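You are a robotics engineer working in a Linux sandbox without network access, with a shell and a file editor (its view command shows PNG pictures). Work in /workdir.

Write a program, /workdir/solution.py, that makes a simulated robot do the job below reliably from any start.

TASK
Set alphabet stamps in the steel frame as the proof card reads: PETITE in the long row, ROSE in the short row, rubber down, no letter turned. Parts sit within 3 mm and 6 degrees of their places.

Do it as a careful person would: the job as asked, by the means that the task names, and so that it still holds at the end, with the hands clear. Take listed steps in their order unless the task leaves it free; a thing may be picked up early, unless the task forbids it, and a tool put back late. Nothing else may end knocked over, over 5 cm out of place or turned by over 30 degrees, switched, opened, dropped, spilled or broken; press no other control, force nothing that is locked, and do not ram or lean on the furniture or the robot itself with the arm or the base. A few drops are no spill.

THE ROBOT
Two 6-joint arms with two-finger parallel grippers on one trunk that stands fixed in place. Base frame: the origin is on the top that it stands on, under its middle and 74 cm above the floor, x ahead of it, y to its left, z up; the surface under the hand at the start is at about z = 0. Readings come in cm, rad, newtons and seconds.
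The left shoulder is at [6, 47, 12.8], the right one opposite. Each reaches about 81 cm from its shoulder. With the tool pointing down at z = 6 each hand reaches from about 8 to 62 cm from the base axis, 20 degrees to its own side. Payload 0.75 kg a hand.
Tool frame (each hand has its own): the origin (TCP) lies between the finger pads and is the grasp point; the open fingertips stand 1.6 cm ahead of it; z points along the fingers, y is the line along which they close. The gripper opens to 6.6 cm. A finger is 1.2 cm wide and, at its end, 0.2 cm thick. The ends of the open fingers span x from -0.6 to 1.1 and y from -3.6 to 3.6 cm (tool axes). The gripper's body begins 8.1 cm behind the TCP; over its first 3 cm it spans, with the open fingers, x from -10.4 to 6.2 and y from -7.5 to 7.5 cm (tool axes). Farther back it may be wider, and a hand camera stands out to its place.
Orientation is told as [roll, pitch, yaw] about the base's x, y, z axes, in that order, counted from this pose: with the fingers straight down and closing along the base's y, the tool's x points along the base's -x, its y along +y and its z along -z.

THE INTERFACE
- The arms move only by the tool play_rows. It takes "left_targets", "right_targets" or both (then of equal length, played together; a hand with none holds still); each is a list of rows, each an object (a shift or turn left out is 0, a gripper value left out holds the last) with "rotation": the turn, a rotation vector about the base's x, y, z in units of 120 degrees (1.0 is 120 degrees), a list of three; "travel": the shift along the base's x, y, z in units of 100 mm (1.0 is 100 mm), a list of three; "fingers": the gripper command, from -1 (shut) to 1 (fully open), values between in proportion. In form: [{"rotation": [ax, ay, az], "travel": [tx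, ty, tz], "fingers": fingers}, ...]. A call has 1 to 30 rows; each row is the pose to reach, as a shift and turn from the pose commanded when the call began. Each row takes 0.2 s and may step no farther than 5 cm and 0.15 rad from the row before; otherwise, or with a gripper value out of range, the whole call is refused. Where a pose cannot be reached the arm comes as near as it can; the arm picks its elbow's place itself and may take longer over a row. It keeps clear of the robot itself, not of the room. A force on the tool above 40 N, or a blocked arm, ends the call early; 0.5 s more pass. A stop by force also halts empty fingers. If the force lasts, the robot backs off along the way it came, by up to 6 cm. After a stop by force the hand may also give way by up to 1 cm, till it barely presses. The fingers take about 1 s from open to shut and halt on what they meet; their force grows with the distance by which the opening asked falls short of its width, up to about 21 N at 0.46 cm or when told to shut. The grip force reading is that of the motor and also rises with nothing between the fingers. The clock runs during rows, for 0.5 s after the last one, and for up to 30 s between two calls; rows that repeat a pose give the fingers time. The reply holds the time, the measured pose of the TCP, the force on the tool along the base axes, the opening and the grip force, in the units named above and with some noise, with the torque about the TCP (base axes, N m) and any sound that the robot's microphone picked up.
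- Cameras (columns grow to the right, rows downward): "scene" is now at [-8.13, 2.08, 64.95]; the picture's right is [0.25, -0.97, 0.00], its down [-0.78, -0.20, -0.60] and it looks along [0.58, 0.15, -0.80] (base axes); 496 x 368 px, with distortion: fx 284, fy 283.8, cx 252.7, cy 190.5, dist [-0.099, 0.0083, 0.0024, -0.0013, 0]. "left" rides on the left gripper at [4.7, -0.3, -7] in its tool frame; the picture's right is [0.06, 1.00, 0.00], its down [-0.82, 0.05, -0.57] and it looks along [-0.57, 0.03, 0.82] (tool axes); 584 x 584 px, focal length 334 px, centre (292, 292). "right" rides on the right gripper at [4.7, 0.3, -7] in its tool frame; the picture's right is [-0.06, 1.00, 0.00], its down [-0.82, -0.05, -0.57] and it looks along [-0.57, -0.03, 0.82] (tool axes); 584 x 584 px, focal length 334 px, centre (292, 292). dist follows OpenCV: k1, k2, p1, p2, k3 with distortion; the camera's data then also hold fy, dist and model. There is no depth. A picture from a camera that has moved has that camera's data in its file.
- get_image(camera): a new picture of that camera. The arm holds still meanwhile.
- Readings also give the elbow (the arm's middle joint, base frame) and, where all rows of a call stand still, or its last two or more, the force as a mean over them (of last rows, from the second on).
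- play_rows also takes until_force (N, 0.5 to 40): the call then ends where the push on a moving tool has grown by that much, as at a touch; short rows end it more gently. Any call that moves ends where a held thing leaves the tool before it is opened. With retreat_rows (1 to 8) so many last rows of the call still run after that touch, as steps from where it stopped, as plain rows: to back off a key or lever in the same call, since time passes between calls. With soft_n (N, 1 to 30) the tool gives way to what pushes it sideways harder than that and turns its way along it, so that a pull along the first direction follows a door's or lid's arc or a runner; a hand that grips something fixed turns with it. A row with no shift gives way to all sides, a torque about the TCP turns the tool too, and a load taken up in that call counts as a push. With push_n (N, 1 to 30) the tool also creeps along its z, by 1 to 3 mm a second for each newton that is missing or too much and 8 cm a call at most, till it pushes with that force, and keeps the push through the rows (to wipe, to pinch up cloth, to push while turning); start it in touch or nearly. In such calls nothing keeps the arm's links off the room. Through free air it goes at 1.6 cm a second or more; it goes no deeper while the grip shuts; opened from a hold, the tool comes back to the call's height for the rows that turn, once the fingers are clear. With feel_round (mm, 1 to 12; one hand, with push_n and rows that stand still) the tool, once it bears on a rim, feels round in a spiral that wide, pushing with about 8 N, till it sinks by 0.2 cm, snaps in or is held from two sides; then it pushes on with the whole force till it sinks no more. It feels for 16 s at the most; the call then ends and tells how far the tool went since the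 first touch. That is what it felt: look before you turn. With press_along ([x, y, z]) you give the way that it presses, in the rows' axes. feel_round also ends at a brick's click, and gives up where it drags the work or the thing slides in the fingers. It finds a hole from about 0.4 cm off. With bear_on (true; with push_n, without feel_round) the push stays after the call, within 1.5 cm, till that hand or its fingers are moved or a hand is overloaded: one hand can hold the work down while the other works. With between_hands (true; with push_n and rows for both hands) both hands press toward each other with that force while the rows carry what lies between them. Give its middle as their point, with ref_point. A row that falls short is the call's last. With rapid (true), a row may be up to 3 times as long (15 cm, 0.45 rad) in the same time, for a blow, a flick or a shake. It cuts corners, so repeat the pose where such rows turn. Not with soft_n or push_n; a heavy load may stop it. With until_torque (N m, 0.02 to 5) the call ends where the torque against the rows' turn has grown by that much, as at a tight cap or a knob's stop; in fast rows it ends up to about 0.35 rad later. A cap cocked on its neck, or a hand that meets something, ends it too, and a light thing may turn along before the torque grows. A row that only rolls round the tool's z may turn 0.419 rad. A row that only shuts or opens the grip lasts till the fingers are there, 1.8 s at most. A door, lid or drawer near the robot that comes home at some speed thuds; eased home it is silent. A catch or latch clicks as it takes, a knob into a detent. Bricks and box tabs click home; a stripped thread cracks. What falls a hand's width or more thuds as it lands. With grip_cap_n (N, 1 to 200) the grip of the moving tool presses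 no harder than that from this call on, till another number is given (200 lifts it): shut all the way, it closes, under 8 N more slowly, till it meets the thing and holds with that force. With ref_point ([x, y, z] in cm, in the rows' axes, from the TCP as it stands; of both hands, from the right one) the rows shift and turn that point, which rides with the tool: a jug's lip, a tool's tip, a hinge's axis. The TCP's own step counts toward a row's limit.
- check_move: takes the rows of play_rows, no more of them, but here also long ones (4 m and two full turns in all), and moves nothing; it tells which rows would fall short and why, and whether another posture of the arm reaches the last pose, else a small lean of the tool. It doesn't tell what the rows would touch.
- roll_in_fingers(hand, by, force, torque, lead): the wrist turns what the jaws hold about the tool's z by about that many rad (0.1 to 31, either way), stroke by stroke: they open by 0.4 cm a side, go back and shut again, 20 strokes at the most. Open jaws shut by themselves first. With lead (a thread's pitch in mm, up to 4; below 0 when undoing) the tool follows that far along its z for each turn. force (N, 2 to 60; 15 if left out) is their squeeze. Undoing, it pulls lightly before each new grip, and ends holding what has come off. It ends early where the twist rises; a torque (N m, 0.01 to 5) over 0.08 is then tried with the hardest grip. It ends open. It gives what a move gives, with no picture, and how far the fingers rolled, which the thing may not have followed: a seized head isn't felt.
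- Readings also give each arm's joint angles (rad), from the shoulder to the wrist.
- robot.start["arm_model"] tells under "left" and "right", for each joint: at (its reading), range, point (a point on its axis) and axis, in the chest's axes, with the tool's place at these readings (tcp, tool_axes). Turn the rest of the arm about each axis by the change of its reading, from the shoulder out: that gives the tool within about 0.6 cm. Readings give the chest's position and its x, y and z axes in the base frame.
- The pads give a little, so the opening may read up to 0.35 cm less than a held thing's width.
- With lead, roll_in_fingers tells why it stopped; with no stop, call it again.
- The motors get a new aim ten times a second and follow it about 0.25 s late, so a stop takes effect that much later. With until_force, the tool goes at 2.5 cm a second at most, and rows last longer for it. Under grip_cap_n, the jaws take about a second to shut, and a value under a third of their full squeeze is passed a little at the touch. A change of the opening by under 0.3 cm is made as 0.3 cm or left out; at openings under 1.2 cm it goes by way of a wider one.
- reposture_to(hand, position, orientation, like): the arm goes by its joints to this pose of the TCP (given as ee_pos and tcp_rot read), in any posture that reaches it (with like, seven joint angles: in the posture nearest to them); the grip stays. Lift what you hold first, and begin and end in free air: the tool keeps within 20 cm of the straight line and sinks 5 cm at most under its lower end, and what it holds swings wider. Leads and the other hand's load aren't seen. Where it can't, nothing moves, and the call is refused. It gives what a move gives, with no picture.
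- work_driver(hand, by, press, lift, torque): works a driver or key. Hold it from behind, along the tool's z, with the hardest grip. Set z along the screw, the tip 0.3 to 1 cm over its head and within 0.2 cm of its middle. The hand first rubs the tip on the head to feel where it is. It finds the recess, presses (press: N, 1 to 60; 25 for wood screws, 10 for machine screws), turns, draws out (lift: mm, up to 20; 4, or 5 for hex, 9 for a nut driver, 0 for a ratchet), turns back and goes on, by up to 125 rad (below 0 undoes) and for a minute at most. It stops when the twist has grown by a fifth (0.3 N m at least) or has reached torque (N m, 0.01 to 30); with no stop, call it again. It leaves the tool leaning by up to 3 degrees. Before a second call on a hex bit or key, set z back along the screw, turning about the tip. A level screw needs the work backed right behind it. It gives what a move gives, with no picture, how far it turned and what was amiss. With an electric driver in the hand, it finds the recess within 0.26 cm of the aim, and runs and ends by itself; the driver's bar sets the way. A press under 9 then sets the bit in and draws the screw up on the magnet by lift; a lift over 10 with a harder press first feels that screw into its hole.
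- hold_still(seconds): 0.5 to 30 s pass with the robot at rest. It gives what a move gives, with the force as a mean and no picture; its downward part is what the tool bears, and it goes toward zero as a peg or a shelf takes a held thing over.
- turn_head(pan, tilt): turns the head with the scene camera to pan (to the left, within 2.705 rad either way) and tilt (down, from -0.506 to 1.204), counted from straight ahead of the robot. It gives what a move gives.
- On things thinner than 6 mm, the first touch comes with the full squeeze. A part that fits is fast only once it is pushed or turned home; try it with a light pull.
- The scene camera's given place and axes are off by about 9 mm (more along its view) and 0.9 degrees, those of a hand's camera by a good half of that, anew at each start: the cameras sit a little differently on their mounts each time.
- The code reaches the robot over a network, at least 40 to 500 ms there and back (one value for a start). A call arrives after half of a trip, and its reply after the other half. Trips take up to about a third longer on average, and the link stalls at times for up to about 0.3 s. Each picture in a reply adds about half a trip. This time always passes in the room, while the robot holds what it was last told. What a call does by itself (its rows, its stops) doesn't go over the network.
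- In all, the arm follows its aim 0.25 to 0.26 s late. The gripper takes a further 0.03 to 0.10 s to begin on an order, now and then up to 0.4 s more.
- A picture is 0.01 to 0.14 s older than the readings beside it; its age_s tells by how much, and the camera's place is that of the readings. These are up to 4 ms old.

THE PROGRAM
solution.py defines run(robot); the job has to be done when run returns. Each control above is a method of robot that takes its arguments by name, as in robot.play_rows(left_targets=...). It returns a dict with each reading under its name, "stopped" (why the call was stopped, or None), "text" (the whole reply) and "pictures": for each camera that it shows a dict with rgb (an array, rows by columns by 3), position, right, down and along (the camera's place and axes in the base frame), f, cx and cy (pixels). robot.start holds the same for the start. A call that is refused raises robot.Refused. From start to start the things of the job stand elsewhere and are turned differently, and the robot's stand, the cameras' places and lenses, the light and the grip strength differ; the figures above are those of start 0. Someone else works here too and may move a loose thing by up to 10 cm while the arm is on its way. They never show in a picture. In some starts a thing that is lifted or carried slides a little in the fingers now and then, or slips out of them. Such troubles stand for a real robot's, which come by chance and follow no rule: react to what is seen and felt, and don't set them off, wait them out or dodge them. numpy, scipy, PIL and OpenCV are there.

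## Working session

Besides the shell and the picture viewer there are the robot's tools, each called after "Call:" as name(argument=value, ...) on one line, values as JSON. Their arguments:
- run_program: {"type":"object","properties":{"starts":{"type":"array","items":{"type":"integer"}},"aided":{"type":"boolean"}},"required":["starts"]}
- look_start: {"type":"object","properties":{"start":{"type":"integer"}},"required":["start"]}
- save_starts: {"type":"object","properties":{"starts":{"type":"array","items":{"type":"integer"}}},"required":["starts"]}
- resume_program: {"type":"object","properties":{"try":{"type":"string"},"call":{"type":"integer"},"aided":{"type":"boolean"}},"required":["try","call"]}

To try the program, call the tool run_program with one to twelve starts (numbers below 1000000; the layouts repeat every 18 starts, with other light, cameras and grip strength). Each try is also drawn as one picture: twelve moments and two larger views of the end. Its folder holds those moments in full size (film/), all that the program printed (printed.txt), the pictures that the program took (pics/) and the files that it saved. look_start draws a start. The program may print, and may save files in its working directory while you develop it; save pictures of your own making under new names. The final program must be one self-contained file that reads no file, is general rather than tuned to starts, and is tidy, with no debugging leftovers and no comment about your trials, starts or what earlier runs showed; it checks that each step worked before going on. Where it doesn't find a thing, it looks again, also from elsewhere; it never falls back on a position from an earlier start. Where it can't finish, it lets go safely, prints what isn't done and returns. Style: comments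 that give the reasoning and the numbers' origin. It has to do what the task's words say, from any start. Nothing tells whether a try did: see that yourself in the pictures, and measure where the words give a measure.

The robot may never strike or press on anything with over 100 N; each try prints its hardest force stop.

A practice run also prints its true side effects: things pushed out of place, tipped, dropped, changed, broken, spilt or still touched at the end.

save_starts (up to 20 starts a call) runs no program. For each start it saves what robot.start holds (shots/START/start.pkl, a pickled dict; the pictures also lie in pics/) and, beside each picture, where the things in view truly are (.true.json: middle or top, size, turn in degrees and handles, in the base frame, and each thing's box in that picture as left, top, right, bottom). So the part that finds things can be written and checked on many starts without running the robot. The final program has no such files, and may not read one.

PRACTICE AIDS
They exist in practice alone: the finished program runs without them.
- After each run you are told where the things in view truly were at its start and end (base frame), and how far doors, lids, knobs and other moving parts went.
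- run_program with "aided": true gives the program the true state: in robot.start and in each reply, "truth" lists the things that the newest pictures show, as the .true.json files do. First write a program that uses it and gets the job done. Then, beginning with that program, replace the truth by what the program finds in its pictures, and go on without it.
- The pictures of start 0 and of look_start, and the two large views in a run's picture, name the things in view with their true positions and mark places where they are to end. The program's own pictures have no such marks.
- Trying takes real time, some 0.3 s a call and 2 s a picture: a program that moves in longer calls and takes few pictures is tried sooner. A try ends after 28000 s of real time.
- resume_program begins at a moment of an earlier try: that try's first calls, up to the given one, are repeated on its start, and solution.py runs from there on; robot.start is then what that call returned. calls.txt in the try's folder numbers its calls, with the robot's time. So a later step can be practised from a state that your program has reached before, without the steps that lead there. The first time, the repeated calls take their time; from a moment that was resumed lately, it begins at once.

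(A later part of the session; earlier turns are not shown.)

```bash
cd /workdir && cat src/45_scene.py src/50_detect.py
```

```text
# ---------------------------------------------------------------------------------------------
# The scene camera: where the large things are
# ---------------------------------------------------------------------------------------------

WORK_X, WORK_Y = (4.0, 58.0), (-46.0, 74.0)  # the table, as far as the hands get over it
# Colours of the frame, the board, the table and the card, relative to the card's white.
MATERIALS = np.array([[0.37, 0.40, 0.45], [0.35, 0.51, 0.48], [0.90, 0.80, 0.67], [1.0, 1.0, 1.0]])
STEEL, GREEN, WOOD, PAPER = np.eye(4)


def scene_view(picture):
    """The picture with the lens's distortion taken out, on a canvas wide enough for its corners."""
    lens = np.array([[picture["f"], 0, picture["cx"] - 0.5],
                     [0, picture.get("fy", picture["f"]), picture["cy"] - 0.5], [0, 0, 1]])
    rows, columns = (int(1.1 * size) for size in picture["rgb"].shape[:2])
    pinhole = np.array([[picture["f"], 0, (columns - 1) / 2], [0, picture["f"], (rows - 1) / 2], [0, 0, 1]])
    table = cv2.initUndistortRectifyMap(lens, np.array(picture.get("dist", np.zeros(5)), float), None,
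                                        pinhole, (columns, rows), cv2.CV_32FC2)[0]
    view = View(lookup(picture["rgb"], table, cv2.INTER_CUBIC), picture["f"], (columns / 2, rows / 2),
                camera_pose(picture))
    view.blind |= ((table < 0) | (table > np.array(picture["rgb"].shape[1::-1]))).any(2)
    return view


def material_likeness(view):
    """How much each pixel looks like each material.  The green board, which no colour cast
    disguises, tells the colour of the light."""
    table = view.colours(grid(np.arange(*WORK_X), np.arange(*WORK_Y))).reshape(-1, 3) + 1
    greenness = table[:, 1] ** 2 / (table[:, 0] * table[:, 2])
    board = np.median(table[greenness >= np.percentile(greenness, 85)], 0)
    colours = np.log((view.image[..., :3] + 1) * (GREEN @ MATERIALS / board)).astype(np.float32)
    tints = [colours - np.log(material, dtype=np.float32) for material in MATERIALS]
    # Shade changes the brightness much and the hue little.
    return cv2.merge([np.exp(-(np.ptp(tint, axis=2) / 0.2) ** 2 - (tint.mean(2) / 0.6) ** 2) for tint in tints])


def find_on_table(view, patches, z, yaws):
    places = grid(spaced(WORK_X, 2.0), spaced(WORK_Y, 2.0), z)
    return best_placement(view, material_likeness(view), patches, places, yaws)


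def find_frame(view):
    """A dark grey plate with a light label near one edge, and nothing grey around it."""
    x, y = PLATE_HALF
    label = grid(spaced((LABEL[0] + 0.5, LABEL[1] - 0.5), 1.5), [np.mean(LABEL[2:])], FLOOR_Z)
    patches = [(outline(x - 0.5, y - 0.5, FLOOR_Z, 3), STEEL), (outline(x / 2, y / 2, FLOOR_Z, 4), STEEL / 2),
               (outline(x + 0.7, y + 0.7, FLOOR_Z / 2, 3), -STEEL), (label, (PAPER - STEEL) / 3)]
    return find_on_table(view, patches, BOARD_Z, spaced((-np.pi, np.pi), 0.2))


def find_card(view):
    """A white sheet that leans back and faces the robot."""
    sheet, (x, y, z) = card_boxes(np.eye(4))[0]
    patches = [(carry(sheet, outline(x - 0.6, y - 0.6, z, 2)), PAPER),
               (carry(sheet, outline(x + 0.6, y + 0.6, z, 2)), -PAPER)]
    return find_on_table(view, patches, BOARD_Z, spaced((-2.6, -0.6), 0.2))


def find_board(view):
    patches = [(outline(*(BOARD_HALF + offset), BOARD_Z, 8), -np.sign(offset) * GREEN / 2)
               for offset in (-3, -0.5, 0.5, 3)]
    return find_on_table(view, patches, 0.0, spaced((-2.0, -1.1), 0.1))


def find_clutter(view, board, boxes):
    """Boxes around whatever else lies on the table: what is neither wood nor the dark robot."""
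    height = 7.0  # not measured; taken as half again a stamp's
    points = grid(np.arange(*WORK_X), np.arange(WORK_Y[0] - 15, WORK_Y[1] + 15))
    odd = lookup(material_likeness(view), view.project(points)) @ WOOD < 0.15
    odd &= (np.abs(carry(inverse(board), points)[..., :2]) > BOARD_HALF + 1.5).any(2)
    odd &= view.sees(points, [Box(pose, half + 1) for pose, half in boxes])
    brightness = view.colours(points).mean(2)
    odd &= brightness > 0.6 * np.percentile(brightness, 80)
    odd = cv2.morphologyEx(odd.astype(np.uint8), cv2.MORPH_OPEN, np.ones((3, 3)))
    clutter = []
    for contour in cv2.findContours(odd, cv2.RETR_EXTERNAL, cv2.CHAIN_APPROX_SIMPLE)[0]:
        middle, size, angle = cv2.minAreaRect(contour)
        clutter.append(Box(shift(*(points[0, 0, :2] + middle), height / 2) @ turn_z(np.radians(angle)),
                           np.array([size[0] + 1, size[1] + 1, height]) / 2))
    return clutter


# ---------------------------------------------------------------------------------------------
# Finding stamps in a hand camera's picture
# ---------------------------------------------------------------------------------------------

Sighting = namedtuple("Sighting", "letter fit detail")  # detail: pixels per cm across the face
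PLAN_SCALE = 12  # pixels per cm in a top view; what the camera resolves from the sweep's height
FACE = np.linspace(-0.98, 0.98, 40)  # samples across a stamp's top, just inside its edges


def normalised(patches):
    """Rows scaled so that their dot products are correlation coefficients."""
    return unit(patches - patches.mean(-1, keepdims=True)).astype(np.float32)


def glyph_image(letter, blur):
    """Bright face with the dark letter; 0.2 mm pixels, rows along y, the middle at (75, 75)."""
    fine = np.full((755, 755), 255, np.uint8)
    cv2.fillPoly(fine, [np.rint(loop * 250 + 377).astype(np.int32) for loop in glyph_outlines(letter)], 0)
    image = cv2.resize(fine, (151, 151), interpolation=cv2.INTER_AREA).astype(np.float32)
    return cv2.GaussianBlur(image, (0, 0), blur * 50)


def glyph_bank(points, turns, blur):
    """Every letter at every turn, sampled at these points: the (letter, turn) pairs and the rows."""
    names, rows = [], []
    for letter in GLYPHS:
        image = glyph_image(letter, blur)
        for turn in turns:
            names.append((letter, turn))
            rows.append(lookup(image, carry(turn_z(-turn), points)[..., :2] * 50 + 75).ravel())
    return names, normalised(np.array(rows))


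@lru_cache(None)
def turned_glyphs():
    """For the first match: the disc inside a face, at turns 6 degrees apart."""
    steps = np.arange(-PLAN_SCALE, PLAN_SCALE + 1) / PLAN_SCALE
    points = grid(steps, steps)
    disc = np.linalg.norm(points, axis=2) <= 1.0
    return (disc, *glyph_bank(points[disc], np.radians(np.arange(0, 360, 6)), 0.08))


@lru_cache(None)
def square_glyphs(blur):
    return glyph_bank(grid(FACE, FACE), np.arange(4) * np.pi / 2, blur)


def face_detail(view, pose):
    top = carry(pose, [0, 0, STAMP_HALF[2]])
    return view.focal / view.local(top)[2] * (unit(view.pose[:3, 3] - top) @ pose[:3, 2])


def in_plain_view(view, places, boxes=()):
    """Whether a stamp at each place would show whole, near enough and steeply enough to be found."""
    rays = view.pose[:3, 3] - places
    distances = np.linalg.norm(rays, axis=1)
    whole = view.sees(places[:, None] + STAMP_CORNERS * [1.5, 1.5, 1], boxes).all(1)
    return whole & (distances < 36) & (rays[:, 2] > 0.72 * distances)


def read_letter(view, pose):
    """Letter on the face of a stamp whose edges are known, its quarter turn, and the correlation."""
    face = view.colours(carry(pose, grid(FACE, FACE, STAMP_HALF[2]))).mean(2)
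    face /= cv2.blur(cv2.morphologyEx(face, cv2.MORPH_CLOSE, np.ones((15, 15))), (9, 9)) + 1  # shadows
    names, bank = square_glyphs(round(float(np.clip(1 / max(face_detail(view, pose), 1), 0.03, 0.12)), 2))
    scores = bank @ normalised(face.ravel())
    return (*names[np.argmax(scores)], scores.max())


def mirror_line(image, zone):
    """By how many rows the line about which this zone of an image mirrors itself lies off its
    middle, and how unlike the two halves are (0 to 1)."""
    slopes = np.gradient(image, axis=0) * zone[:, None] + 1e-9
    scores = np.array([-(slopes * np.roll(slopes[::-1], k, 0)).sum() for k in range(-20, 21)]) / (slopes ** 2).sum()
    best = np.argmax(scores[1:-1])
    before, at, after = scores[best:best + 3]
    rows = best - 19 + 0.5 * (before - after) / min(before - 2 * at + after, -1e-6)
    return rows / 2, np.sqrt(abs(1 - at) / (1 + max(at, 0)))


def right_way_odds(view, pose):
    """Log odds that an I or O is the way round that the pose has it, from how far the letter's
    middle lies above that of the face.  Shade and background shift the face's edges, so each
    strip across it counts the less, the more unlike its two ends look."""
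    eye = carry(inverse(pose), view.pose[:3, 3]) - [0, 0, STAMP_HALF[2]]
    if abs(eye[1]) > 1.3 or face_detail(view, pose) < 12:
        return 0.0
    ys, step = np.linspace(-1.4, 1.4, 281, retstep=True)
    colours = view.colours(carry(pose, grid(spaced((-0.7, 0.7), 0.02), ys, STAMP_HALF[2])))
    grey = colours.mean(2)
    grey /= cv2.blur(cv2.morphologyEx(grey, cv2.MORPH_CLOSE, np.ones((41, 25))), (9, 17)) + 1  # shadows
    letter, _ = mirror_line(grey, np.abs(ys) < 0.88)
    face, unlike = np.transpose([mirror_line(strip.mean(1), np.abs(np.abs(ys) - STAMP_HALF[1]) < 0.16)
                                 for strip in np.array_split(colours, 7, axis=1)])
    offsets = (letter - face) * step + 0.05 * eye[1] / eye[2]  # the edges lie 0.5 mm below the print
    variances = 0.003 ** 2 + (0.035 * unlike) ** 2
    offset = np.average(offsets, weights=variances ** -2)
    variance = np.average(variances + (offsets - offset) ** 2, weights=variances ** -2)
    return float(np.clip(2 * PRINT_OFFSET * offset / variance, -10, 10)) if abs(offset) < 0.04 else 0.0


def is_wood(colours):
    red, green, blue = np.moveaxis(colours, -1, 0)
    return (red > 0.97 * green) & (red < 1.5 * green) & (green > 1.04 * blue) & (red > 35)


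def redness(colours):
    """About 0 for wood, steel and paper, below 0 for the board, and up to 1 for the rubber."""
    red, green, blue = np.moveaxis(np.log(colours + 10), -1, 0)  # the 10 calms the grain in the dark
    return np.minimum(red + blue - 2 * green, red - green)


def letter_guesses(view):
    """Places, turns and letters of dark marks on wood, from a top view at the stamps' height."""
    height = BOARD_Z + 2 * STAMP_HALF[2]
    reach = 1.5 * (view.pose[2, 3] - height)  # farther out the faces are seen too obliquely
    if reach < 4:
        return
    corner = np.r_[view.pose[:2, 3] - reach, height]
    size = int(2 * reach * PLAN_SCALE)
    lens = np.array([[view.focal, 0, view.centre[0]], [0, view.focal, view.centre[1]], [0, 0, 1]])
    warp = lens @ np.c_[view.pose[:2, :3].T / PLAN_SCALE, view.local(corner)]
    plan = cv2.warpPerspective(view.image[..., :3].astype(np.uint8), warp, (size, size),
                               flags=cv2.INTER_LINEAR | cv2.WARP_INVERSE_MAP)
    blind = cv2.warpPerspective(view.blind, warp, (size, size), borderValue=1,
                                flags=cv2.INTER_NEAREST | cv2.WARP_INVERSE_MAP)
    ground = cv2.morphologyEx(plan, cv2.MORPH_CLOSE, np.ones((9, 9)))[::2, ::2]  # wipes out strokes
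    ink = (plan[::2, ::2, 0] < 0.72 * ground[..., 0]) & (blind[::2, ::2] == 0)
    ink[ink] = is_wood(ground[ink])
    density = cv2.GaussianBlur(ink.astype(np.float32), (0, 0), 0.5 * PLAN_SCALE / 2)
    peaks = (density == cv2.dilate(density, np.ones((9, 9)))) & (density > 0.1)
    disc, names, bank = turned_glyphs()
    slack = 5  # pixels between the middle of the ink and that of the face
    for row, column in 2 * np.argwhere(peaks):
        side = len(disc) + 2 * slack
        patch = cv2.getRectSubPix(plan, (side, side), (float(column), float(row))).mean(2)
        windows = np.lib.stride_tricks.sliding_window_view(patch, disc.shape)[:, :, disc]
        scores = normalised(windows) @ bank.T
        down, right, best = np.unravel_index(np.argmax(scores), scores.shape)
        if scores.max() > 0.7:
            x, y = corner[:2] + np.array([column + right - slack, row + down - slack]) / PLAN_SCALE
            letter, turn = names[best]
            yield letter, shift(x, y, height - STAMP_HALF[2]) @ turn_z(turn)


def upright_stamps(view, surface_at):
    """Stamps that stand with a readable letter up; surface_at(x, y) tells what they stand on."""
    sightings = []
    for letter, pose in letter_guesses(view):
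        middle = view.project(carry(pose, [0, 0, STAMP_HALF[2]]))
        top = view.cast(middle, surface_at(*pose[:2, 3]) + 2 * STAMP_HALF[2])
        pose[:3, 3] = top - [0, 0, STAMP_HALF[2]]
        if not view.sees(carry(pose, rectangle(-0.8, 0.8, -0.8, 0.8, STAMP_HALF[2]))).all():
            continue
        spread = [0.01, 0.01, 0.1, 0.5, 0.5, 0.5]
        fit = fit_edges(view, pose, stamp_edges(view, pose, letter), spread, reaches=(4, 3, 2))
        read, turn, score = read_letter(view, fit.pose)
        if (read, turn) != (letter, 0):
            pose = fit.pose @ turn_z(turn)
            fit = fit_edges(view, pose, stamp_edges(view, pose, read), spread, reaches=(3, 2))
            letter, turn, score = read_letter(view, fit.pose)
        # The print on the label and the card matches some letters, too, but has no block round it.
        if score > 0.85 and fit.share > 0.6 and all(apart(fit.pose, s.fit.pose) > 1 for s in sightings):
            fit = fit._replace(pose=fit.pose @ turn_z(turn))
            sightings.append(Sighting(letter, fit, face_detail(view, fit.pose)))
    return sightings


def shows_seated(view, frame, pocket):
    """Whether the right letter shows, unturned, just where a seated stamp has its top.  A stamp
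    caught on the pocket's mouth stands 12 mm higher, and looks shifted or too large."""
    place = seat(frame, pocket)
    if face_detail(view, place) < 9 or not view.sees(carry(place, rectangle(-1, 1, -1, 1, STAMP_HALF[2]))).all():
        return False
    for turn in (0, np.pi) if pocket.letter in REVERSIBLE else (0,):
        fit = fit_edges(view, place @ turn_z(turn), face_edges(pocket.letter), [0.003, 0.003, 0.02, 0.1, 0.1, 0.02])
        letter, turned, score = read_letter(view, fit.pose)
        if (fit.share > 0.7 and score > 0.85 and letter == pocket.letter and (turned == 0 or letter in REVERSIBLE and turned == np.pi)
                and apart(fit.pose, place) < 0.2 and angle_between(fit.pose, place @ turn_z(turn)) < 0.08):
            return True
    return False


def read_sighting(view, fit):
    """For a stamp found by its block.  The letter is None unless it is legible from here."""
    letter, turn, score = read_letter(view, fit.pose)
    legible = face_detail(view, fit.pose) > 7 and score > 0.8
    return Sighting(letter if legible else None, fit._replace(pose=fit.pose @ turn_z(turn)),
                    view.focal / np.linalg.norm(view.local(fit.pose[:3, 3])))


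def toppled_guesses(view, surface_at, boxes):
    """Poses of stamps whose rubber shows, other than at the foot of the known boxes: as a red
    stripe at the end of a light side, or as a red square on top."""
    red = redness(view.image[..., :3]) * (view.blind == 0)
    _, _, stats, centres = cv2.connectedComponentsWithStats((red > 0.25).astype(np.uint8))
    centres = centres[1:][stats[1:, cv2.CC_STAT_AREA] > 10]
    if not len(centres):
        return
    spots = view.cast(centres, 0.0)
    new = view.sees(spots - [0, 0, 0.3], [Box(pose, half + 0.4) for pose, half in boxes])
    centres = centres[new & (np.linalg.norm(spots - view.pose[:3, 3], axis=1) < 42)]
    if not len(centres):
        return
    light = np.log(view.image[..., 1] + 10)
    features = cv2.merge([np.clip(2.5 * red, 0, 1), np.tanh(12 * (light - cv2.blur(light, (15, 15))))])
    rubber, lighter = np.eye(2)
    side, across = shift(x=STAMP_HALF[2]), np.linspace(-0.8, 0.8, 5)  # from the stripe's middle
    lying = [(grid([0], across), rubber), (carry(side, outline(1.95, 0.9, 0, 0.7)), lighter),
             (carry(side, outline(2.35, 1.3, 0, 0.7)), -lighter)]
    inverted = [(grid(across, across), 2.5 * rubber), (outline(1.3, 1.3, 0, 0.7), -2 * rubber)]
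    stances = ((lying, 2 * STAMP_HALF[0], side @ shift(z=-STAMP_HALF[0]) @ turn_y(np.pi / 2)),
               (inverted, 2 * STAMP_HALF[2], shift(z=-STAMP_HALF[2]) @ turn_y(np.pi)))
    for centre in centres:
        ground = surface_at(*view.cast(centre, 2.0)[:2])
        for patches, height, body in stances:
            places = grid(spaced((-1.2, 1.2), 0.3), spaced((-1.2, 1.2), 0.3)) + view.cast(centre, ground + height)
            pose, score = best_placement(view, features, patches, places, spaced((-np.pi, np.pi), 0.14))
            if score > 1.6:
                yield pose @ body


def rubber_shows(view, pose):
    """Whether the rubber is red where this pose of a stamp has it, on the face best in view."""
    eye = carry(inverse(pose), view.pose[:3, 3])
    axis = np.argmax([abs(eye[0]), abs(eye[1]), -eye[2]])
    points = np.zeros((7, 3))
    points[:, 2] = RUBBER_THICKNESS / 2 - STAMP_HALF[2]
    points[:, int(axis == 0)] = np.linspace(-0.8, 0.8, 7)
    points[:, axis] = np.sign(eye[axis]) * (STAMP_HALF[axis] - 0.05)
    return np.percentile(redness(view.colours(carry(pose, points))), 60) > 0.2


def toppled_stamps(view, surface_at, boxes):
    """Stamps that lie on a side or stand on their heads."""
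    sightings = []
    for pose in toppled_guesses(view, surface_at, boxes):
        fit = fit_edges(view, pose, stamp_edges(view, pose), [0.03, 0.03, 0.1, 0.4, 0.4, 0.03], reaches=(4, 3, 2))
        if (fit.share > 0.7 and view.sees(carry(fit.pose, STAMP_CORNERS)).sum() >= 6 and rubber_shows(view, fit.pose)
                and all(apart(fit.pose, s.fit.pose) > 2 for s in sightings)):
            sightings.append(read_sighting(view, fit))
    return sightings
```

```bash
cd /workdir && cat src/60_arm.py src/70_motion.py src/75_room.py
```

```text
# ---------------------------------------------------------------------------------------------
# The arms: kinematics and calibration
# ---------------------------------------------------------------------------------------------

# From the robot's arm model.  Joints: waist, shoulder, elbow, forearm roll, wrist, tool roll.
SHOULDERS = {"left": np.array([6.0, 47.0, 12.8]), "right": np.array([6.0, -47.0, 12.8])}
UPPER_ARM, FOREARM, HAND = (5.955, 0.0, 30.0), 30.0, 19.97
# The joints' ranges, less a margin for sag.  The elbow and the wrist also stay well bent,
# since near straight a small move of the tool takes a large one of the joints.
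JOINT_LOW = np.array([-2.0, -1.5, 0.55, -2.2, 0.25, -3.0])
JOINT_HIGH = np.array([2.0, 1.19, 3.05, 2.2, 2.15, 3.0])
TOOL_DOWN = turn_y(np.pi)

# The hand cameras in the tool frame, as the robot's readings place them.
CAMERA_MOUNTS = {"left": pose_of(rotation_of([-0.490, -0.462, 1.460]), [4.717, -0.284, -7.0]),
                 "right": pose_of(rotation_of([-0.469, -0.498, 1.575]), [4.715, 0.283, -7.074])}

FULL_GAP = 6.6
PINCH = np.array([0.35, 0.0, 1.6])  # between the fingertips, which is where they bear
# Corners of one finger in the tool frame, y counted outward from its pad, as the cameras show it.
FINGER_HULL = np.array([[0.91, 0, 1.6], [-0.19, 0, 1.6], [0.85, 0.2, 1.6], [-0.19, 0.2, 1.6],
                        [1.6, 2.1, -2.0], [2.8, 0.55, -4.0], [2.8, 2.7, -4.0], [-2.8, 0.6, -4.6],
                        [-2.8, 2.7, -4.6], [2.5, 0.6, -6.0], [2.5, 2.7, -6.0], [-2.3, 0.6, -7.3],
                        [2.0, 0.6, -7.3], [2.0, 2.7, -7.3]])
FINGER_OUTLINE = (([1.39, 1.57, -1.5], [0.78, 0.18, 1.6], 0.2), ([0.91, 0, 1.6], [-0.19, -0.01, 1.6], 0.1),
                  ([-0.19, -0.01, 1.6], [-2.3, 0.58, -4.1], 0.25))  # from, to, spacing


def finger_points(points, gap, side):
    return (np.array(points) + [0, gap / 2, 0]) * [1, side, 1]


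def forward(joints):
    """Tool pose relative to the shoulder."""
    waist, shoulder, elbow, roll, wrist, spin = joints
    return (turn_z(waist) @ turn_y(shoulder) @ shift(*UPPER_ARM) @ turn_y(elbow) @ shift(z=FOREARM)
            @ turn_z(roll) @ turn_y(wrist) @ turn_z(spin) @ shift(z=HAND))


def backward(tool):
    """Joints (elbow up) for a tool pose relative to the shoulder; stretched if out of reach."""
    x, y, z = tool[:3, 3] - HAND * tool[:3, 2]
    upper, kink = np.hypot(UPPER_ARM[0], UPPER_ARM[2]), np.arctan2(UPPER_ARM[0], UPPER_ARM[2])
    cosine = (x * x + y * y + z * z - upper ** 2 - FOREARM ** 2) / (2 * upper * FOREARM)
    bend = np.arccos(min(1.0, max(-1.0, cosine)))
    lean = np.arctan2(np.hypot(x, y), z) - np.arctan2(FOREARM * np.sin(bend), upper + FOREARM * np.cos(bend))
    waist = np.arctan2(y, x)
    rest = (turn_z(waist) @ turn_y(lean + bend)).T @ tool
    return np.array([waist, lean - kink, bend + kink, np.arctan2(rest[1, 2], rest[0, 2]),
                     np.arccos(min(1.0, rest[2, 2])), np.arctan2(rest[2, 1], -rest[2, 0])])


class ArmModel:
    """Where an arm's tool and camera truly are for given joint readings."""

    # Likely size of each error: six joint zeros, the stand's two tilts and three shifts, and what
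    # is left of the camera's mounting (two tilts, three shifts) once it has seen the fingers.
    ERROR_SIZES = np.array([0.03, 0.015, 0.02, 0.06, 0.04, 0.06, 0.007, 0.007, 0.4, 0.4, 0.3,
                            0.005, 0.005, 0.1, 0.1, 0.1])

    def __init__(self, name):
        self.name = name
        self.shoulder = SHOULDERS[name]
        self.mount = CAMERA_MOUNTS[name]
        self.gains = np.ones(3, np.float32)
        self.set_errors(np.zeros(len(self.ERROR_SIZES)))

    def set_errors(self, errors):
        self.errors = errors
        self.stand = pose_of(rotation_of([*errors[6:8], 0]), self.shoulder + errors[8:11])
        self.flange = pose_of(rotation_of([*errors[11:13], 0]), errors[13:16])

    def tool_at(self, joints):
        return self.stand @ forward(joints + self.errors[:6]) @ self.flange

    def joints_for(self, tool):
        return backward(inverse(self.stand) @ tool @ inverse(self.flange)) - self.errors[:6]

    def reaches(self, tool, margin=0.0):
        joints = self.joints_for(tool)
        margins = margin * np.array([1, 0.2, 0.2, 1, 1, 1])  # corrections are mostly turns
        return bool(np.all(joints > JOINT_LOW + margins) and np.all(joints < JOINT_HIGH - margins))

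    def joints_of_picture(self, picture):
        """The camera's pose is the steadiest of the readings, so the joints are taken from it."""
        return backward(shift(*-self.shoulder) @ camera_pose(picture) @ inverse(CAMERA_MOUNTS[self.name]))

    def error_slopes(self, joints, point):
        """Step of a point that rides with the camera, for a unit change of each error."""
        links = (None, None, UPPER_ARM, (0, 0, FOREARM), None, None)
        pose, hinges = self.stand, []
        for angle, axis, link in zip(joints + self.errors[:6], (2, 1, 1, 2, 1, 2), links):
            pose = pose @ shift(*link) if link else pose
            hinges.append((pose[:3, axis], pose[:3, 3]))
            pose = pose @ (turn_z if axis == 2 else turn_y)(angle)
        columns = [np.r_[axis, np.cross(axis, point - origin)] for axis, origin in hinges]
        for part in (self.stand, pose @ shift(z=HAND)):
            columns += [np.r_[part[:3, k], np.cross(part[:3, k], point - part[:3, 3])] for k in range(2)]
            columns += [np.r_[0, 0, 0, part[:3, k]] for k in range(3)]
        return np.array(columns).T

    def view(self, picture, gap):
        tool = self.tool_at(self.joints_of_picture(picture))
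        view = View(picture["rgb"] * self.gains, picture["f"], (picture["cx"], picture["cy"]), tool @ self.mount)
        for side in (-1, 1):
            view.hide(carry(tool, finger_points(FINGER_HULL, gap, side)))
        return view

    def calibrate_mount(self, pictures):
        """Place the camera by the open fingers.  In the mean of several pictures they alone are sharp."""
        first = pictures[0]
        mean = np.mean([picture["rgb"] for picture in pictures], 0)
        view = View(mean, first["f"], (first["cx"], first["cy"]), CAMERA_MOUNTS[self.name])
        edges = joined([line_edges(finger_points([start, end], FULL_GAP, side)[::-side], spacing, BRIGHTER)
                        for side in (-1, 1) for start, end, spacing in FINGER_OUTLINE])
        fit = locate(view, np.eye(4), edges, [0.008] * 3 + [0.5] * 3, view.pose[:3, 3], good=0.9, tries=8)
        self.mount = inverse(fit.pose) @ view.pose
        return fit.share > 0.7

    def balance_white(self, view, frame):
        """Take out the camera's colour cast by the frame's label, most of which is bare paper."""
        label = carry(frame, grid(spaced(LABEL[:2], 0.2), spaced(LABEL[2:], 0.2), FLOOR_Z))
        seen = view.sees(label)
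        if seen.mean() > 0.5:
            white = np.percentile(view.colours(label)[seen], 75, axis=0) / self.gains
            self.gains = (white.mean() / white).astype(np.float32)


class Calibration:
    """Adjusts both arms' errors, and the places of the frame and the stamps that they saw, until
    all pictures agree with one another and everything stands level at its known height."""

    MODEL_NOISE = np.diag(np.array([0.002] * 3 + [0.03] * 3) ** 2)  # what the arm model leaves over

    def __init__(self, models):
        self.models = models
        self.marks = []  # poses
        self.height_known = []
        self.sightings = []

    def add_mark(self, pose, height=None):
        self.marks.append(shift(*pose[:2, 3], pose[2, 3] if height is None else height) @ turn_z(yaw_of(pose)))
        self.height_known.append(height is not None)
        return len(self.marks) - 1

    def add_sighting(self, model, picture, view, mark, fit):
        weight = np.linalg.inv(np.linalg.inv(fit.information + 1e-3 * np.eye(6)) + self.MODEL_NOISE)
        self.sightings.append((model, model.joints_of_picture(picture), mark, inverse(view.pose) @ fit.pose, weight))

    def solve(self, rounds=3):
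        size = len(ArmModel.ERROR_SIZES)
        first_mark = size * len(self.models)
        for k in range(rounds):
            stiffness = np.concatenate([ArmModel.ERROR_SIZES ** -2] * len(self.models)
                                       + [[0.01, 0.01, 0.01, 1e8 if known else 0.01] for known in self.height_known])
            normal, pull = np.diag(stiffness), np.zeros(len(stiffness))
            pull[:first_mark] = -stiffness[:first_mark] * np.concatenate([m.errors for m in self.models])
            for model, joints, mark, in_camera, weight in self.sightings:
                seen = model.tool_at(joints) @ model.mount @ in_camera
                miss = step_between(seen, self.marks[mark])
                slopes = np.c_[model.error_slopes(joints, seen[:3, 3]), -np.eye(6)[:, 2:]]
                where = np.r_[size * self.models.index(model) + np.arange(size), first_mark + 4 * mark + np.arange(4)]
                if k > 0:  # by now only a false sighting is far off
                    weight = weight / (1 + miss @ weight @ miss / 20)
                normal[np.ix_(where, where)] += slopes.T @ weight @ slopes
                pull[where] += slopes.T @ weight @ miss
            step = np.linalg.solve(normal, pull)
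            for model, change in zip(self.models, step[:first_mark].reshape(-1, size)):
                model.set_errors(model.errors + change)
            for mark, change in enumerate(step[first_mark:].reshape(-1, 4)):
                self.marks[mark] = nudged(self.marks[mark], np.r_[0, 0, change])


# ---------------------------------------------------------------------------------------------
# Moving an arm
# ---------------------------------------------------------------------------------------------

JOINT_SIGNS = {"left": np.array([-1, 1, 1, -1, 1, -1]), "right": np.ones(6)}  # the left is mirrored
ROW_TRAVEL, ROW_TURN = 4.0, 0.115  # of 5 cm and 0.15 rad; the rest is for friction and sag
ROWS_PER_CALL = 24  # keeps the turn of a call under half a circle
# How far each joint stays behind its aim, measured as aim minus reading after free moves.
FRICTION = np.array([4.0, 9.5, 6.8, 2.0, 2.7, 4.5]) / 1000


class Trouble(Exception):
    """A step did not work."""


def sag(joints):
    upper, fore = np.sin(joints[1] + 0.197), np.sin(joints[1] + joints[2])
    return np.array([0, 0.017 * upper + 0.0095 * fore, 0.0115 * fore, 0, 0, 0])


def sampled(curve, travel):
    """Poses along a curve (a function of 0 to 1), a row apart, with a short last step to settle."""
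    probes = [curve(s) for s in np.linspace(0, 1, 7)]
    rates = 6 * np.array([step_between(a, b) for a, b in zip(probes, probes[1:])])
    count = 1 + int(max(np.linalg.norm(rates[:, :3], axis=1).max() / ROW_TURN,
                        np.linalg.norm(rates[:, 3:], axis=1).max() / travel))
    return [curve(s / count) for s in [*range(1, count), count - 0.2, count]]


def straight(start, end, travel=ROW_TRAVEL):
    step = step_between(start, end)
    return sampled(lambda s: nudged(start, s * step), travel) if np.abs(step).max() > 1e-6 else []


class Arm(ArmModel):
    """Moves the true tool to given poses, by aiming beyond them against sag and friction."""

    def __init__(self, robot, name):
        super().__init__(name)
        self.robot = robot
        self.aim = None  # the pose last commanded, from which rows count
        self.grip = None  # the pose in the tool frame of the stamp that it holds
        self.drift = np.zeros(3)  # how far a slow descent over the frame still ends off its goal
        self.note(robot.start)

    def note(self, reply):
        angles = np.delete(reply[self.name + "_joint angles"], 2)  # the third is a dummy
        self.joints = angles * JOINT_SIGNS[self.name]
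        self.gap = reply[self.name + "_finger_gap"]

    @property
    def tool(self):
        return self.tool_at(self.joints)

    def aim_for(self, joints, lead=0.0):
        return shift(*self.shoulder) @ forward(joints - sag(joints) + lead * FRICTION)

    def play(self, rows, **options):
        reply = self.robot.play_rows(**{self.name + "_targets": rows}, **options)
        self.note(reply)
        return reply["stopped"] or ("the arm fell short" if "short by" in reply["text"] else None)

    def take_aim(self, rise, joints=None):
        """The aim is unknown at first and after a halt: rise into free air and set it anew, there
        or at the given joint angles."""
        count = 1 + int(rise / 2)
        self.aim = None
        self.play([{"travel": [0, 0, rise / 10 * (k + 1) / count]} for k in range(count)])
        aim = self.aim_for(self.joints if joints is None else joints)
        turn = (aim @ TOOL_DOWN.T)[:3, :3]
        angles = [np.arctan2(turn[2, 1], turn[2, 2]), -np.arcsin(turn[2, 0]), yaw_of(turn)]
        like = np.insert((self.joints if joints is None else joints) * JOINT_SIGNS[self.name], 2, 0.0)
        self.note(self.robot.reposture_to(hand=self.name, position=aim[:3, 3].tolist(),
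                                          orientation=[float(a) for a in angles], like=like.tolist()))
        self.aim = aim

    def rows_for(self, aims, gap):
        rows, turn = [], np.zeros(3)
        for aim in aims:
            step = step_between(self.aim, aim)
            turn = min(step[:3], step[:3] - 2 * np.pi * unit(step[:3]),  # go on past half a circle
                       key=lambda vector: np.linalg.norm(vector - turn))
            rows.append({"rotation": (turn / np.radians(120)).tolist(), "travel": (step[3:] / 10).tolist()})
        if gap is not None:
            rows[0]["fingers"] = 2 * gap / FULL_GAP - 1
        return rows

    def allows(self, path, gap=None):
        """Whether the robot, which keeps a wide berth round its own parts, would follow this path."""
        poses = path[::-(1 + len(path) // ROWS_PER_CALL)][::-1]
        rows = self.rows_for([self.aim_for(self.joints_for(pose)) for pose in poses], gap)
        return "short" not in self.robot.check_move(**{self.name + "_targets": rows})["text"]

    def follow(self, path, gap=None, **options):
        course = np.array([self.joints] + [self.joints_for(tool) for tool in path])
        leads = np.clip(np.diff(course, axis=0) / 0.0005, -1, 1)  # a joint that stays gets no lead
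        leads[-1] = leads[-2]
        aims, last = [], self.aim
        for joints, lead in zip(course[1:], leads):
            step = step_between(last, self.aim_for(joints, lead))
            parts = 1 + int(max(np.linalg.norm(step[:3]) / 0.145, np.linalg.norm(step[3:]) / 4.9))
            aims += [nudged(last, step * (k + 1) / parts) for k in range(parts)]
            last = aims[-1]
        for first in range(0, len(aims), ROWS_PER_CALL):
            part = aims[first:first + ROWS_PER_CALL]
            reason = self.play(self.rows_for(part, gap), **options)
            self.aim = None if reason else part[-1]
            if reason:
                raise Trouble(reason)

    def move(self, tool, travel=ROW_TRAVEL, **options):
        self.follow(straight(self.tool, tool, travel), **options)

    def swing(self, start, end, travel=ROW_TRAVEL):
        """A path along which all joints turn evenly, so that none meets its limit on the way."""
        first, last = self.joints_for(start), self.joints_for(end)

        def curve(s):
            tool = self.tool_at(first + s * (last - first))
            tool[2, 3] = max(tool[2, 3], min(start[2, 3], end[2, 3]))
            return tool

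        return sampled(curve, travel)

    def raised(self, tool, height):
        """The pose lifted to at least this height, and drawn in as far as the reach then demands."""
        tool = shift(z=max(0.0, height - tool[2, 3])) @ tool
        for _ in range(15):
            if self.joints_for(tool)[2] < JOINT_LOW[2]:
                tool = shift(*unit(self.shoulder[:2] - tool[:2, 3])) @ tool
        return tool

    def viewing_pose(self, target, distance, spin, sway=0.0):
        """A pose that has the target in the part of the picture that the fingers leave free.
        The camera is over the target, or looks outward to it as far as the reach demands."""
        azimuth = np.arctan2(*(target - self.shoulder)[1::-1])
        sight = turn_y(0.25) @ shift(*-self.mount[:3, 3])  # that part lies 0.25 rad off the tool's axis
        for lean in np.arange(0, 1.2, 0.1):
            tool = (shift(*target) @ turn_z(azimuth) @ turn_y(-lean) @ turn_x(sway) @ shift(z=distance)
                    @ TOOL_DOWN @ turn_z(spin) @ sight)
            if self.reaches(tool):
                break
        return self.raised(tool, 20)

    def set_gap(self, gap):
        self.play([{"fingers": 2 * gap / FULL_GAP - 1}])

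    def picture(self):
        picture = self.robot.get_image(camera=self.name)["pictures"][self.name]
        self.joints = self.joints_of_picture(picture)
        return picture

    def look(self):
        return self.view(self.picture(), self.gap)


# ---------------------------------------------------------------------------------------------
# Room for the gripper
# ---------------------------------------------------------------------------------------------

GRASP_GAP = 3.4  # 6 mm of air on either side of a stamp

# The gripper behind the fingers, as (x, y, z) ranges in the tool frame: rail, camera, bracket, motor.
GRIPPER_BLOCKS = (((-3.3, 2.7), (-7.5, 7.5), (-10.0, -7.3)), ((4.0, 6.2), (-1.0, 1.0), (-9.3, -7.0)),
                  ((-11.3, -4.5), (-2.5, 2.5), (-13.7, -9.6)), ((-3.8, 2.0), (-3.0, 3.0), (-22.0, -12.0)))


def block_points(spans, step):
    """Points on the surface of a block."""
    points = np.array(list(product(*(spaced(span, step) for span in spans))))
    return points[((points == points[0]) | (points == points[-1])).any(1)]


STAMP_POINTS = block_points(np.c_[-STAMP_HALF, STAMP_HALF], 1.2)


@lru_cache(None)
def gripper_points(gap):
    """Points on the gripper, with the fingers anywhere between holding a stamp and this gap."""
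    parts = [block_points(spans, 2.3) for spans in GRIPPER_BLOCKS]
    for back in (0, 0.6, 1.2, 1.9, 2.7, 3.6, 4.7, 5.9, 7.4):  # from the fingertips
        x0, x1, y0, y1 = (np.interp(back, (0, 3.6, 5.9), sizes) for sizes in
                          ((-0.2, -1.9, -2.8), (0.9, 1.6, 2.8), (0, 0.35, 0.55), (0.2, 2.0, 2.7)))
        slab = grid(spaced((x0, x1), 1.5), spaced((STAMP_HALF[1] + y0, gap / 2 + y1), 1.5), PINCH[2] - back)
        parts += [slab.reshape(-1, 3) * [1, side, 1] for side in (-1, 1)]
    return np.concatenate(parts)


def octagon(x, y, radius, height):
    return [Box(shift(x, y, height / 2) @ turn_z(k * np.pi / 4), np.array([radius, 0.414 * radius, height / 2]))
            for k in range(4)]


def robot_boxes():
    """The head's pole and foot, and each arm's plate and turret, as the scene camera shows them."""
    boxes = [Box(shift(-4, 0, 30), np.array([6.0, 2.5, 30.0])), *octagon(0, 0, 5.5, 4)]
    for x, y, _ in SHOULDERS.values():
        boxes += octagon(x, y, 10.0, 1.5) + octagon(x, y, 7.5, 8) + octagon(x, y, 6.0, 17)
    return boxes


class Obstacles:
    def __init__(self, boxes):
        self.backs = np.array([inverse(box.pose) for box in boxes])
        self.halves = np.array([box.half for box in boxes])

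    def distances(self, points, near=slice(None)):
        """From each box to each point; negative inside."""
        local = points @ self.backs[near, :3, :3].transpose(0, 2, 1) + self.backs[near, None, :3, 3]
        beyond = np.abs(local) - self.halves[near, None]
        outside = np.maximum(beyond, 0)
        return np.sqrt(np.einsum("bpk,bpk->bp", outside, outside)) + np.minimum(beyond.max(2), 0)

    def room(self, tool, points):
        """Air left round points that ride with the tool, after a margin for error that grows
        with their distance from the fingertips.  More than 2 cm counts as 2."""
        levers = np.linalg.norm(points - PINCH, axis=1)
        points = carry(tool, points)
        near = self.distances(points[::12]).min(1) < 7
        air = np.minimum(self.distances(points, near).min(0, initial=9), points[:, 2])
        return min(2.0, (air - 0.15 - 0.04 * levers).min())


def moving_points(arm):
    """Points on the gripper and on what it holds."""
    if arm.grip is None:
        return gripper_points(FULL_GAP)
    return np.r_[gripper_points(GRASP_GAP), carry(arm.grip, STAMP_POINTS)]
```

```bash
cd /workdir && cat src/80_bench.py src/85_plan.py
```

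```text
# ---------------------------------------------------------------------------------------------
# What is known about the table
# ---------------------------------------------------------------------------------------------

class Stamp:
    def __init__(self, letter, pose, detail):
        self.letter, self.pose, self.detail = letter, pose, detail
        self.pocket = None  # the one that it has been seen to sit in properly
        self.inspections = 0
        self.right_way = 0.0  # for an I or O, the log odds that the pose has it the right way round

    @property
    def upright(self):
        return self.pose[2, 2] > 0.9

    @property
    def lying(self):
        return abs(self.pose[2, 2]) < 0.7

    def weigh(self, view, pose):
        if self.letter in REVERSIBLE:
            self.right_way += right_way_odds(view, pose)

    def refit(self, view, spread, boxes=(), guess=None):
        guess = self.pose if guess is None else guess
        return locate(view, guess, stamp_edges(view, guess, self.letter), spread, boxes=boxes)


class Bench:
    def __init__(self):
        self.frame = self.card = self.board = None
        self.clutter = []
        self.stamps = []  # not the one in the hand

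    def surface_at(self, x, y):
        for pose, half, height in ((self.frame, PLATE_HALF, BOARD_Z + FLOOR_Z), (self.board, BOARD_HALF, BOARD_Z)):
            # A stamp beside an edge has its middle 1.1 cm from it, so the line is drawn halfway.
            if np.all(np.abs(carry(inverse(pose), [x, y, 0])[:2]) < np.add(half, 0.5)):
                return height
        return 0.0

    def level_ground(self, x, y, reach):
        """The height of the surface if it is the same this far around, else None."""
        heights = {self.surface_at(x + dx, y + dy) for dx, dy in product((-reach, reach), repeat=2)}
        return heights.pop() if len(heights) == 1 else None

    def settled(self, pose):
        """The pose laid flat on the surface, if it is so to within what a picture can tell."""
        axis = np.argmax(np.abs(pose[2, :3]))
        tilt = np.cross(pose[:3, axis] * np.sign(pose[2, axis]), [0, 0, 1])
        sink = self.surface_at(*pose[:2, 3]) + STAMP_HALF[axis] - pose[2, 3]
        return nudged(pose, np.r_[tilt, 0, 0, sink]) if np.linalg.norm(tilt) < 0.1 and abs(sink) < 0.4 else pose

    def open_pockets(self):
        return [pocket for pocket in POCKETS if all(stamp.pocket != pocket for stamp in self.stamps)]

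    def loose_stamps(self):
        return [stamp for stamp in self.stamps if stamp.pocket is None]

    def is_free(self, pose, stamp):
        """Whether no other stamp is in the way of this one as it is lowered to the pose."""
        others = [Box(other.pose, STAMP_HALF) for other in self.loose_stamps() if other is not stamp]
        points = np.concatenate([carry(shift(z=z) @ pose, STAMP_POINTS) for z in (0, 2, 4)])
        return not others or Obstacles(others).distances(points).min() > 0.1

    def move_frame(self, frame):
        for stamp in self.stamps:
            if self.surface_at(*stamp.pose[:2, 3]) > BOARD_Z:
                stamp.pose = frame @ inverse(self.frame) @ stamp.pose
        self.frame = frame

    def boxes(self, without=()):
        return (frame_boxes(self.frame) + card_boxes(self.card)
                + [Box(stamp.pose, STAMP_HALF) for stamp in self.stamps if stamp not in without])

    def obstacles(self, without=()):
        board = Box(self.board, np.array([*BOARD_HALF, BOARD_Z]))
        return Obstacles(self.boxes(without) + self.clutter + robot_boxes() + [board])

    def record(self, letter, pose, detail):
        stamp = min(self.stamps, key=lambda known: distance_between(known.pose, pose), default=None)
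        if stamp is None or distance_between(stamp.pose, pose) > 1.9:  # two stamps are 2.2 apart at least
            self.stamps.append(Stamp(letter, pose, detail))
            return self.stamps[-1]
        if letter is None:  # then the sighting says nothing about the turn round the long axis
            pose = min((pose @ turn_z(k * np.pi / 2) for k in range(4)), key=lambda p: angle_between(p, stamp.pose))
            letter = stamp.letter if angle_between(pose, stamp.pose) < 0.5 else None
        elif letter in REVERSIBLE and angle_between(pose @ turn_z(np.pi), stamp.pose) < 0.5:
            pose = pose @ turn_z(np.pi)  # which way round it is gets settled in the hand
        if stamp.pocket and letter == stamp.letter and angle_between(pose, stamp.pose) < 0.2:
            return stamp
        if detail > min(0.8 * stamp.detail, 14) or stamp.letter is None:  # a far view yields to a near one
            stamp.right_way *= angle_between(pose, stamp.pose) < 0.5
            stamp.letter, stamp.pose, stamp.detail, stamp.pocket = letter, pose, detail, None
        return stamp

    def seated_stamps(self, view):
        if not view.sees(np.array([seat(self.frame, pocket)[:3, 3] for pocket in POCKETS])).any():
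            return
        fit = locate(view, self.frame, frame_edges(view, self.frame), [0.005] * 3 + [0.15] * 3, boxes=self.boxes(), tries=1)
        for pocket in POCKETS:
            if fit.share > 0.65 and shows_seated(view, fit.pose, pocket):
                place = seat(self.frame, pocket)
                stamp = self.record(pocket.letter, place, np.inf)
                stamp.pose, stamp.pocket = place, pocket
                yield stamp

    def update(self, view):
        """Take in the stamps that a view shows, and forget those that it shows to be gone.
        Returns the stamps seen."""
        seen = list(self.seated_stamps(view))

        def take_in(sightings):
            for letter, fit, detail in sightings:
                if all(distance_between(fit.pose, stamp.pose) > 1.9 for stamp in seen):
                    seen.append(self.record(letter, fit.pose, detail))

        take_in(upright_stamps(view, self.surface_at))
        for stamp in [stamp for stamp in self.stamps if stamp not in seen]:
            corners, others = carry(stamp.pose, STAMP_CORNERS), self.boxes([stamp])
            top = corners[np.argsort(corners[:, 2])[4:]]
            if np.linalg.norm(view.local(stamp.pose[:3, 3])) < 32 and view.sees(top, others).all():
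                fit = stamp.refit(view, [0.01, 0.01, 0.03, 0.2, 0.2, 0.05], others, self.settled(stamp.pose))
                if fit.share < 0.55:
                    self.stamps.remove(stamp)
                    continue
                if not stamp.upright:
                    take_in([read_sighting(view, fit)])
                seen.append(stamp)
        take_in(toppled_stamps(view, self.surface_at, [Box(stamp.pose, STAMP_HALF) for stamp in self.stamps if stamp.upright]))
        return seen


# ---------------------------------------------------------------------------------------------
# Planning a stamp's way to its pocket
# ---------------------------------------------------------------------------------------------

# grip: the stamp's pose in the tool frame; gap: how far the fingers are open as they come down
Hold = namedtuple("Hold", "arm grip cost gap", defaults=[0.0, GRASP_GAP])
Rest = namedtuple("Rest", "pose cost gap", defaults=[0.0, GRASP_GAP])
Move = namedtuple("Move", "hold pose final cost")
LIFT = 7.0  # carries a stamp's foot over those in the frame
REGRASP_COST = 2.0  # the unit of all costs: half a regrasp is about as bad as a 40 degree lean


@lru_cache(None)
def grips():
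    """Ways to hold a stamp by two sides: from its lettered end (pitch 0) round to its rubber,
    in the middle or, at a price, nearer the end.  2.2 cm deep the tips stay 8 mm over the rim."""
    found = []
    for side, pitch in product(range(4), (0, 15, 28, 40, 50, 70, 90, 110, 128, 140, 180)):
        depths = [(2.2, 0.0)] + [(1.3, 0.5)] * (pitch < 30) + [(3.3, 0.5)] * (100 < pitch)
        for (depth, cost), sign in product(depths, (1, -1) if 0 < pitch < 180 else (1,)):
            tool = (turn_z(side * np.pi / 2) @ shift(z=STAMP_HALF[2] - depth) @ turn_y(sign * np.radians(pitch))
                    @ TOOL_DOWN @ shift(*-PINCH))
            found.append((inverse(tool), cost))
    return found


def free_spots(bench, stamp, goal):
    """Open, level spots for setting a stamp down: near its way, and by preference between the arms."""
    spots = grid(spaced((12, 46), 2), spaced((-30, 50), 2)).reshape(-1, 3)
    room = Obstacles(bench.boxes([stamp]) + bench.clutter + robot_boxes()).distances(spots).min(0)
    reach = np.array([np.linalg.norm(spots[:, :2] - shoulder[:2], axis=1) for shoulder in SHOULDERS.values()])
    way = sum(np.linalg.norm(spots[:, :2] - pose[:2, 3], axis=1) for pose in (stamp.pose, goal))
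    costs = 0.004 * way + 0.08 * np.maximum(8 - room, 0) + 0.1 * (reach.max(0) > 55)
    found = []
    for k in np.argsort(costs):
        if (len(found) < 12 and room[k] > 3.5 and 24 < reach[:, k].min() < 54
                and all(np.linalg.norm(spots[k, :2] - other.pose[:2, 3]) > 5 for other in found)):
            ground = bench.level_ground(*spots[k, :2], 3.0)
            if ground is not None:
                found.append(Rest(shift(*spots[k, :2], ground), costs[k]))
    return found


def resting_poses(spots):
    for spot, cost, _ in spots:
        for yaw in np.arange(16) * np.pi / 8:
            yield Rest(spot @ turn_z(yaw) @ shift(z=STAMP_HALF[2]), cost)
            for side in range(4):
                yield Rest(spot @ turn_z(yaw) @ shift(z=STAMP_HALF[0]) @ turn_y(np.pi / 2) @ turn_z(side * np.pi / 2), cost)


class Planner:
    """A* search over a chain rest - hold - rest - ... - hold - pocket.  Whether a hold works at a
    rest is only worked out when the search gets there."""

    def __init__(self, arms, bench, stamp, pocket, barred):
        self.holds = [Hold(arm, grip, cost) for arm in arms for grip, cost in grips()]
        goal = seat(bench.frame, pocket)
        self.rests = [Rest(goal), *resting_poses(free_spots(bench, stamp, goal))]
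        self.obstacles = bench.obstacles([stamp])
        # Fingers that close across a row pass outside the stamps that stand in it.
        self.beside_row = bench.obstacles([stamp] + [other for other in bench.stamps if other.pocket and other.pocket.y == pocket.y])
        self.frame = bench.frame
        self.barred = barred  # (arm, tool pose) pairs that have failed
        self.known = {}

    def room(self, tool, seated, gap=GRASP_GAP):
        return (self.beside_row if seated else self.obstacles).room(tool, gripper_points(gap))

    def strain(self, hold, rest, seated=False):
        """Cost of the lack of room and reach; infinite if the hold does not work there."""
        arm, pose, tool = hold.arm, rest.pose, rest.pose @ inverse(hold.grip)
        key = (arm.name, seated, rest.gap, (tool.round(2) + 0.0).tobytes())
            self.known[key] = np.inf
            lifted = shift(z=LIFT) @ tool
            if arm.reaches(tool, 0.1) and arm.reaches(lifted) and not any(
                    other is arm and apart(failed, tool) < 1.5 and angle_between(failed, tool) < 0.15
                    for other, failed in self.barred):
                room = self.room(tool, seated, rest.gap)
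                if room > 0 and self.room(shift(z=LIFT / 2) @ tool, seated, rest.gap) > 0:
                    self.known[key] = 1.5 * max(0, 1 - room) ** 3 + 0.3 * (not arm.reaches(lifted, 0.3))
            if seated:  # the camera guides best from the row's free side, over the frame
                toward = pose[:3, 0] * np.sign(pose[:3, 0] @ tool[:3, 0])
                blocked = self.obstacles.distances(pose[None, :3, 3] + PITCH * toward).min() < 0
                self.known[key] += 0.3 * blocked + 0.01 * (7 + toward @ (pose - self.frame)[:3, 3])

    def search(self, holds, rests, start):
        """Nodes are numbered holds first, then rests, of which the pocket comes first."""
        count = len(holds)
        upward = np.array([rest.pose[2, :3] for rest in rests]).T
        lean = np.arccos(np.clip(-np.array([hold.grip[2, :3] for hold in holds]) @ upward, -1, 1))
        closing = np.array([hold.grip[1, :3] for hold in holds])
        costs = np.where((lean < 0.95) & (np.abs(closing @ upward) < 0.3), 2 * lean ** 2, np.inf)
        costs[:, 0] = np.where((lean[:, 0] < 0.6) & (np.abs(closing[:, 1]) > 0.9), 2 * costs[:, 0], np.inf)
        entry = [hold.cost + REGRASP_COST for hold in holds] + [rest.cost for rest in rests]
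        finish = [min(cost + self.strain(hold, rests[0], True), REGRASP_COST) if cost < np.inf else REGRASP_COST
                  for hold, cost in zip(holds, costs[:, 0])]
        ahead = finish + [0.0] + [min(finish) + REGRASP_COST * (1 if z > 0.9 else 2) for z in upward[2, 1:]]
        heap, done = [(0.0, 0.0, True, (start,))], set()
        while heap:
            _, cost, checked, path = heappop(heap)
            node = path[-1]
            if node in done:
                continue
            if not checked:
                hold, rest = min(path[-2:]), max(path[-2:]) - count
                cost += self.strain(holds[hold], rests[rest], rest == 0)
                if cost < np.inf:
                    heappush(heap, (cost + ahead[node], cost, True, path))
            elif node == count:
                hold, rest = path[start >= count:][:2]
                return Move(holds[hold], rests[rest - count].pose, rest == node, cost)
            else:
                done.add(node)
                links, first = (costs[node], count) if node < count else (costs[:, node - count], 0)
                for other in np.flatnonzero(links < np.inf).tolist():
                    if other + first not in done:
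                        total = cost + links[other] + entry[other + first]
                        heappush(heap, (total + ahead[other + first], total, False, path + (other + first,)))
        return None

    def from_table(self, pose):
        """The first move for a stamp that stands or lies at this pose, or None.  Where the fingers
        cannot get square to a lying stamp, they come down askew, and turn it as they shut."""
        for skew in (0.0, 0.3, -0.3, 0.52, -0.52, 0.73, -0.73) if abs(pose[2, 2]) < 0.7 else (0.0,):
            start = Rest(nudged(pose, [0, 0, skew, 0, 0, 0]), gap=GRASP_GAP + 3.2 * abs(skew))
            holds = [hold for hold in self.holds if not (skew and hold.cost)]
            move = self.search(holds, self.rests + [start], len(holds) + len(self.rests))
            if move:
                hold = Hold(move.hold.arm, move.hold.grip @ inverse(start.pose) @ pose, gap=start.gap)
                return move._replace(hold=hold, cost=move.cost + abs(skew))
        return None

    def from_hand(self, hold):
        return self.search(self.holds + [hold], self.rests, len(self.holds))

    def anywhere(self, hold):
        """A move that only frees the hand, or None."""
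        def lean(rest):
            return (rest.pose @ inverse(hold.grip))[2, 2] + 0.1 * rest.cost

        for rest in sorted(self.rests[1:], key=lean):
            if self.strain(hold, rest) < np.inf:
                return Move(hold, rest.pose, False, rest.cost)
        return None
```

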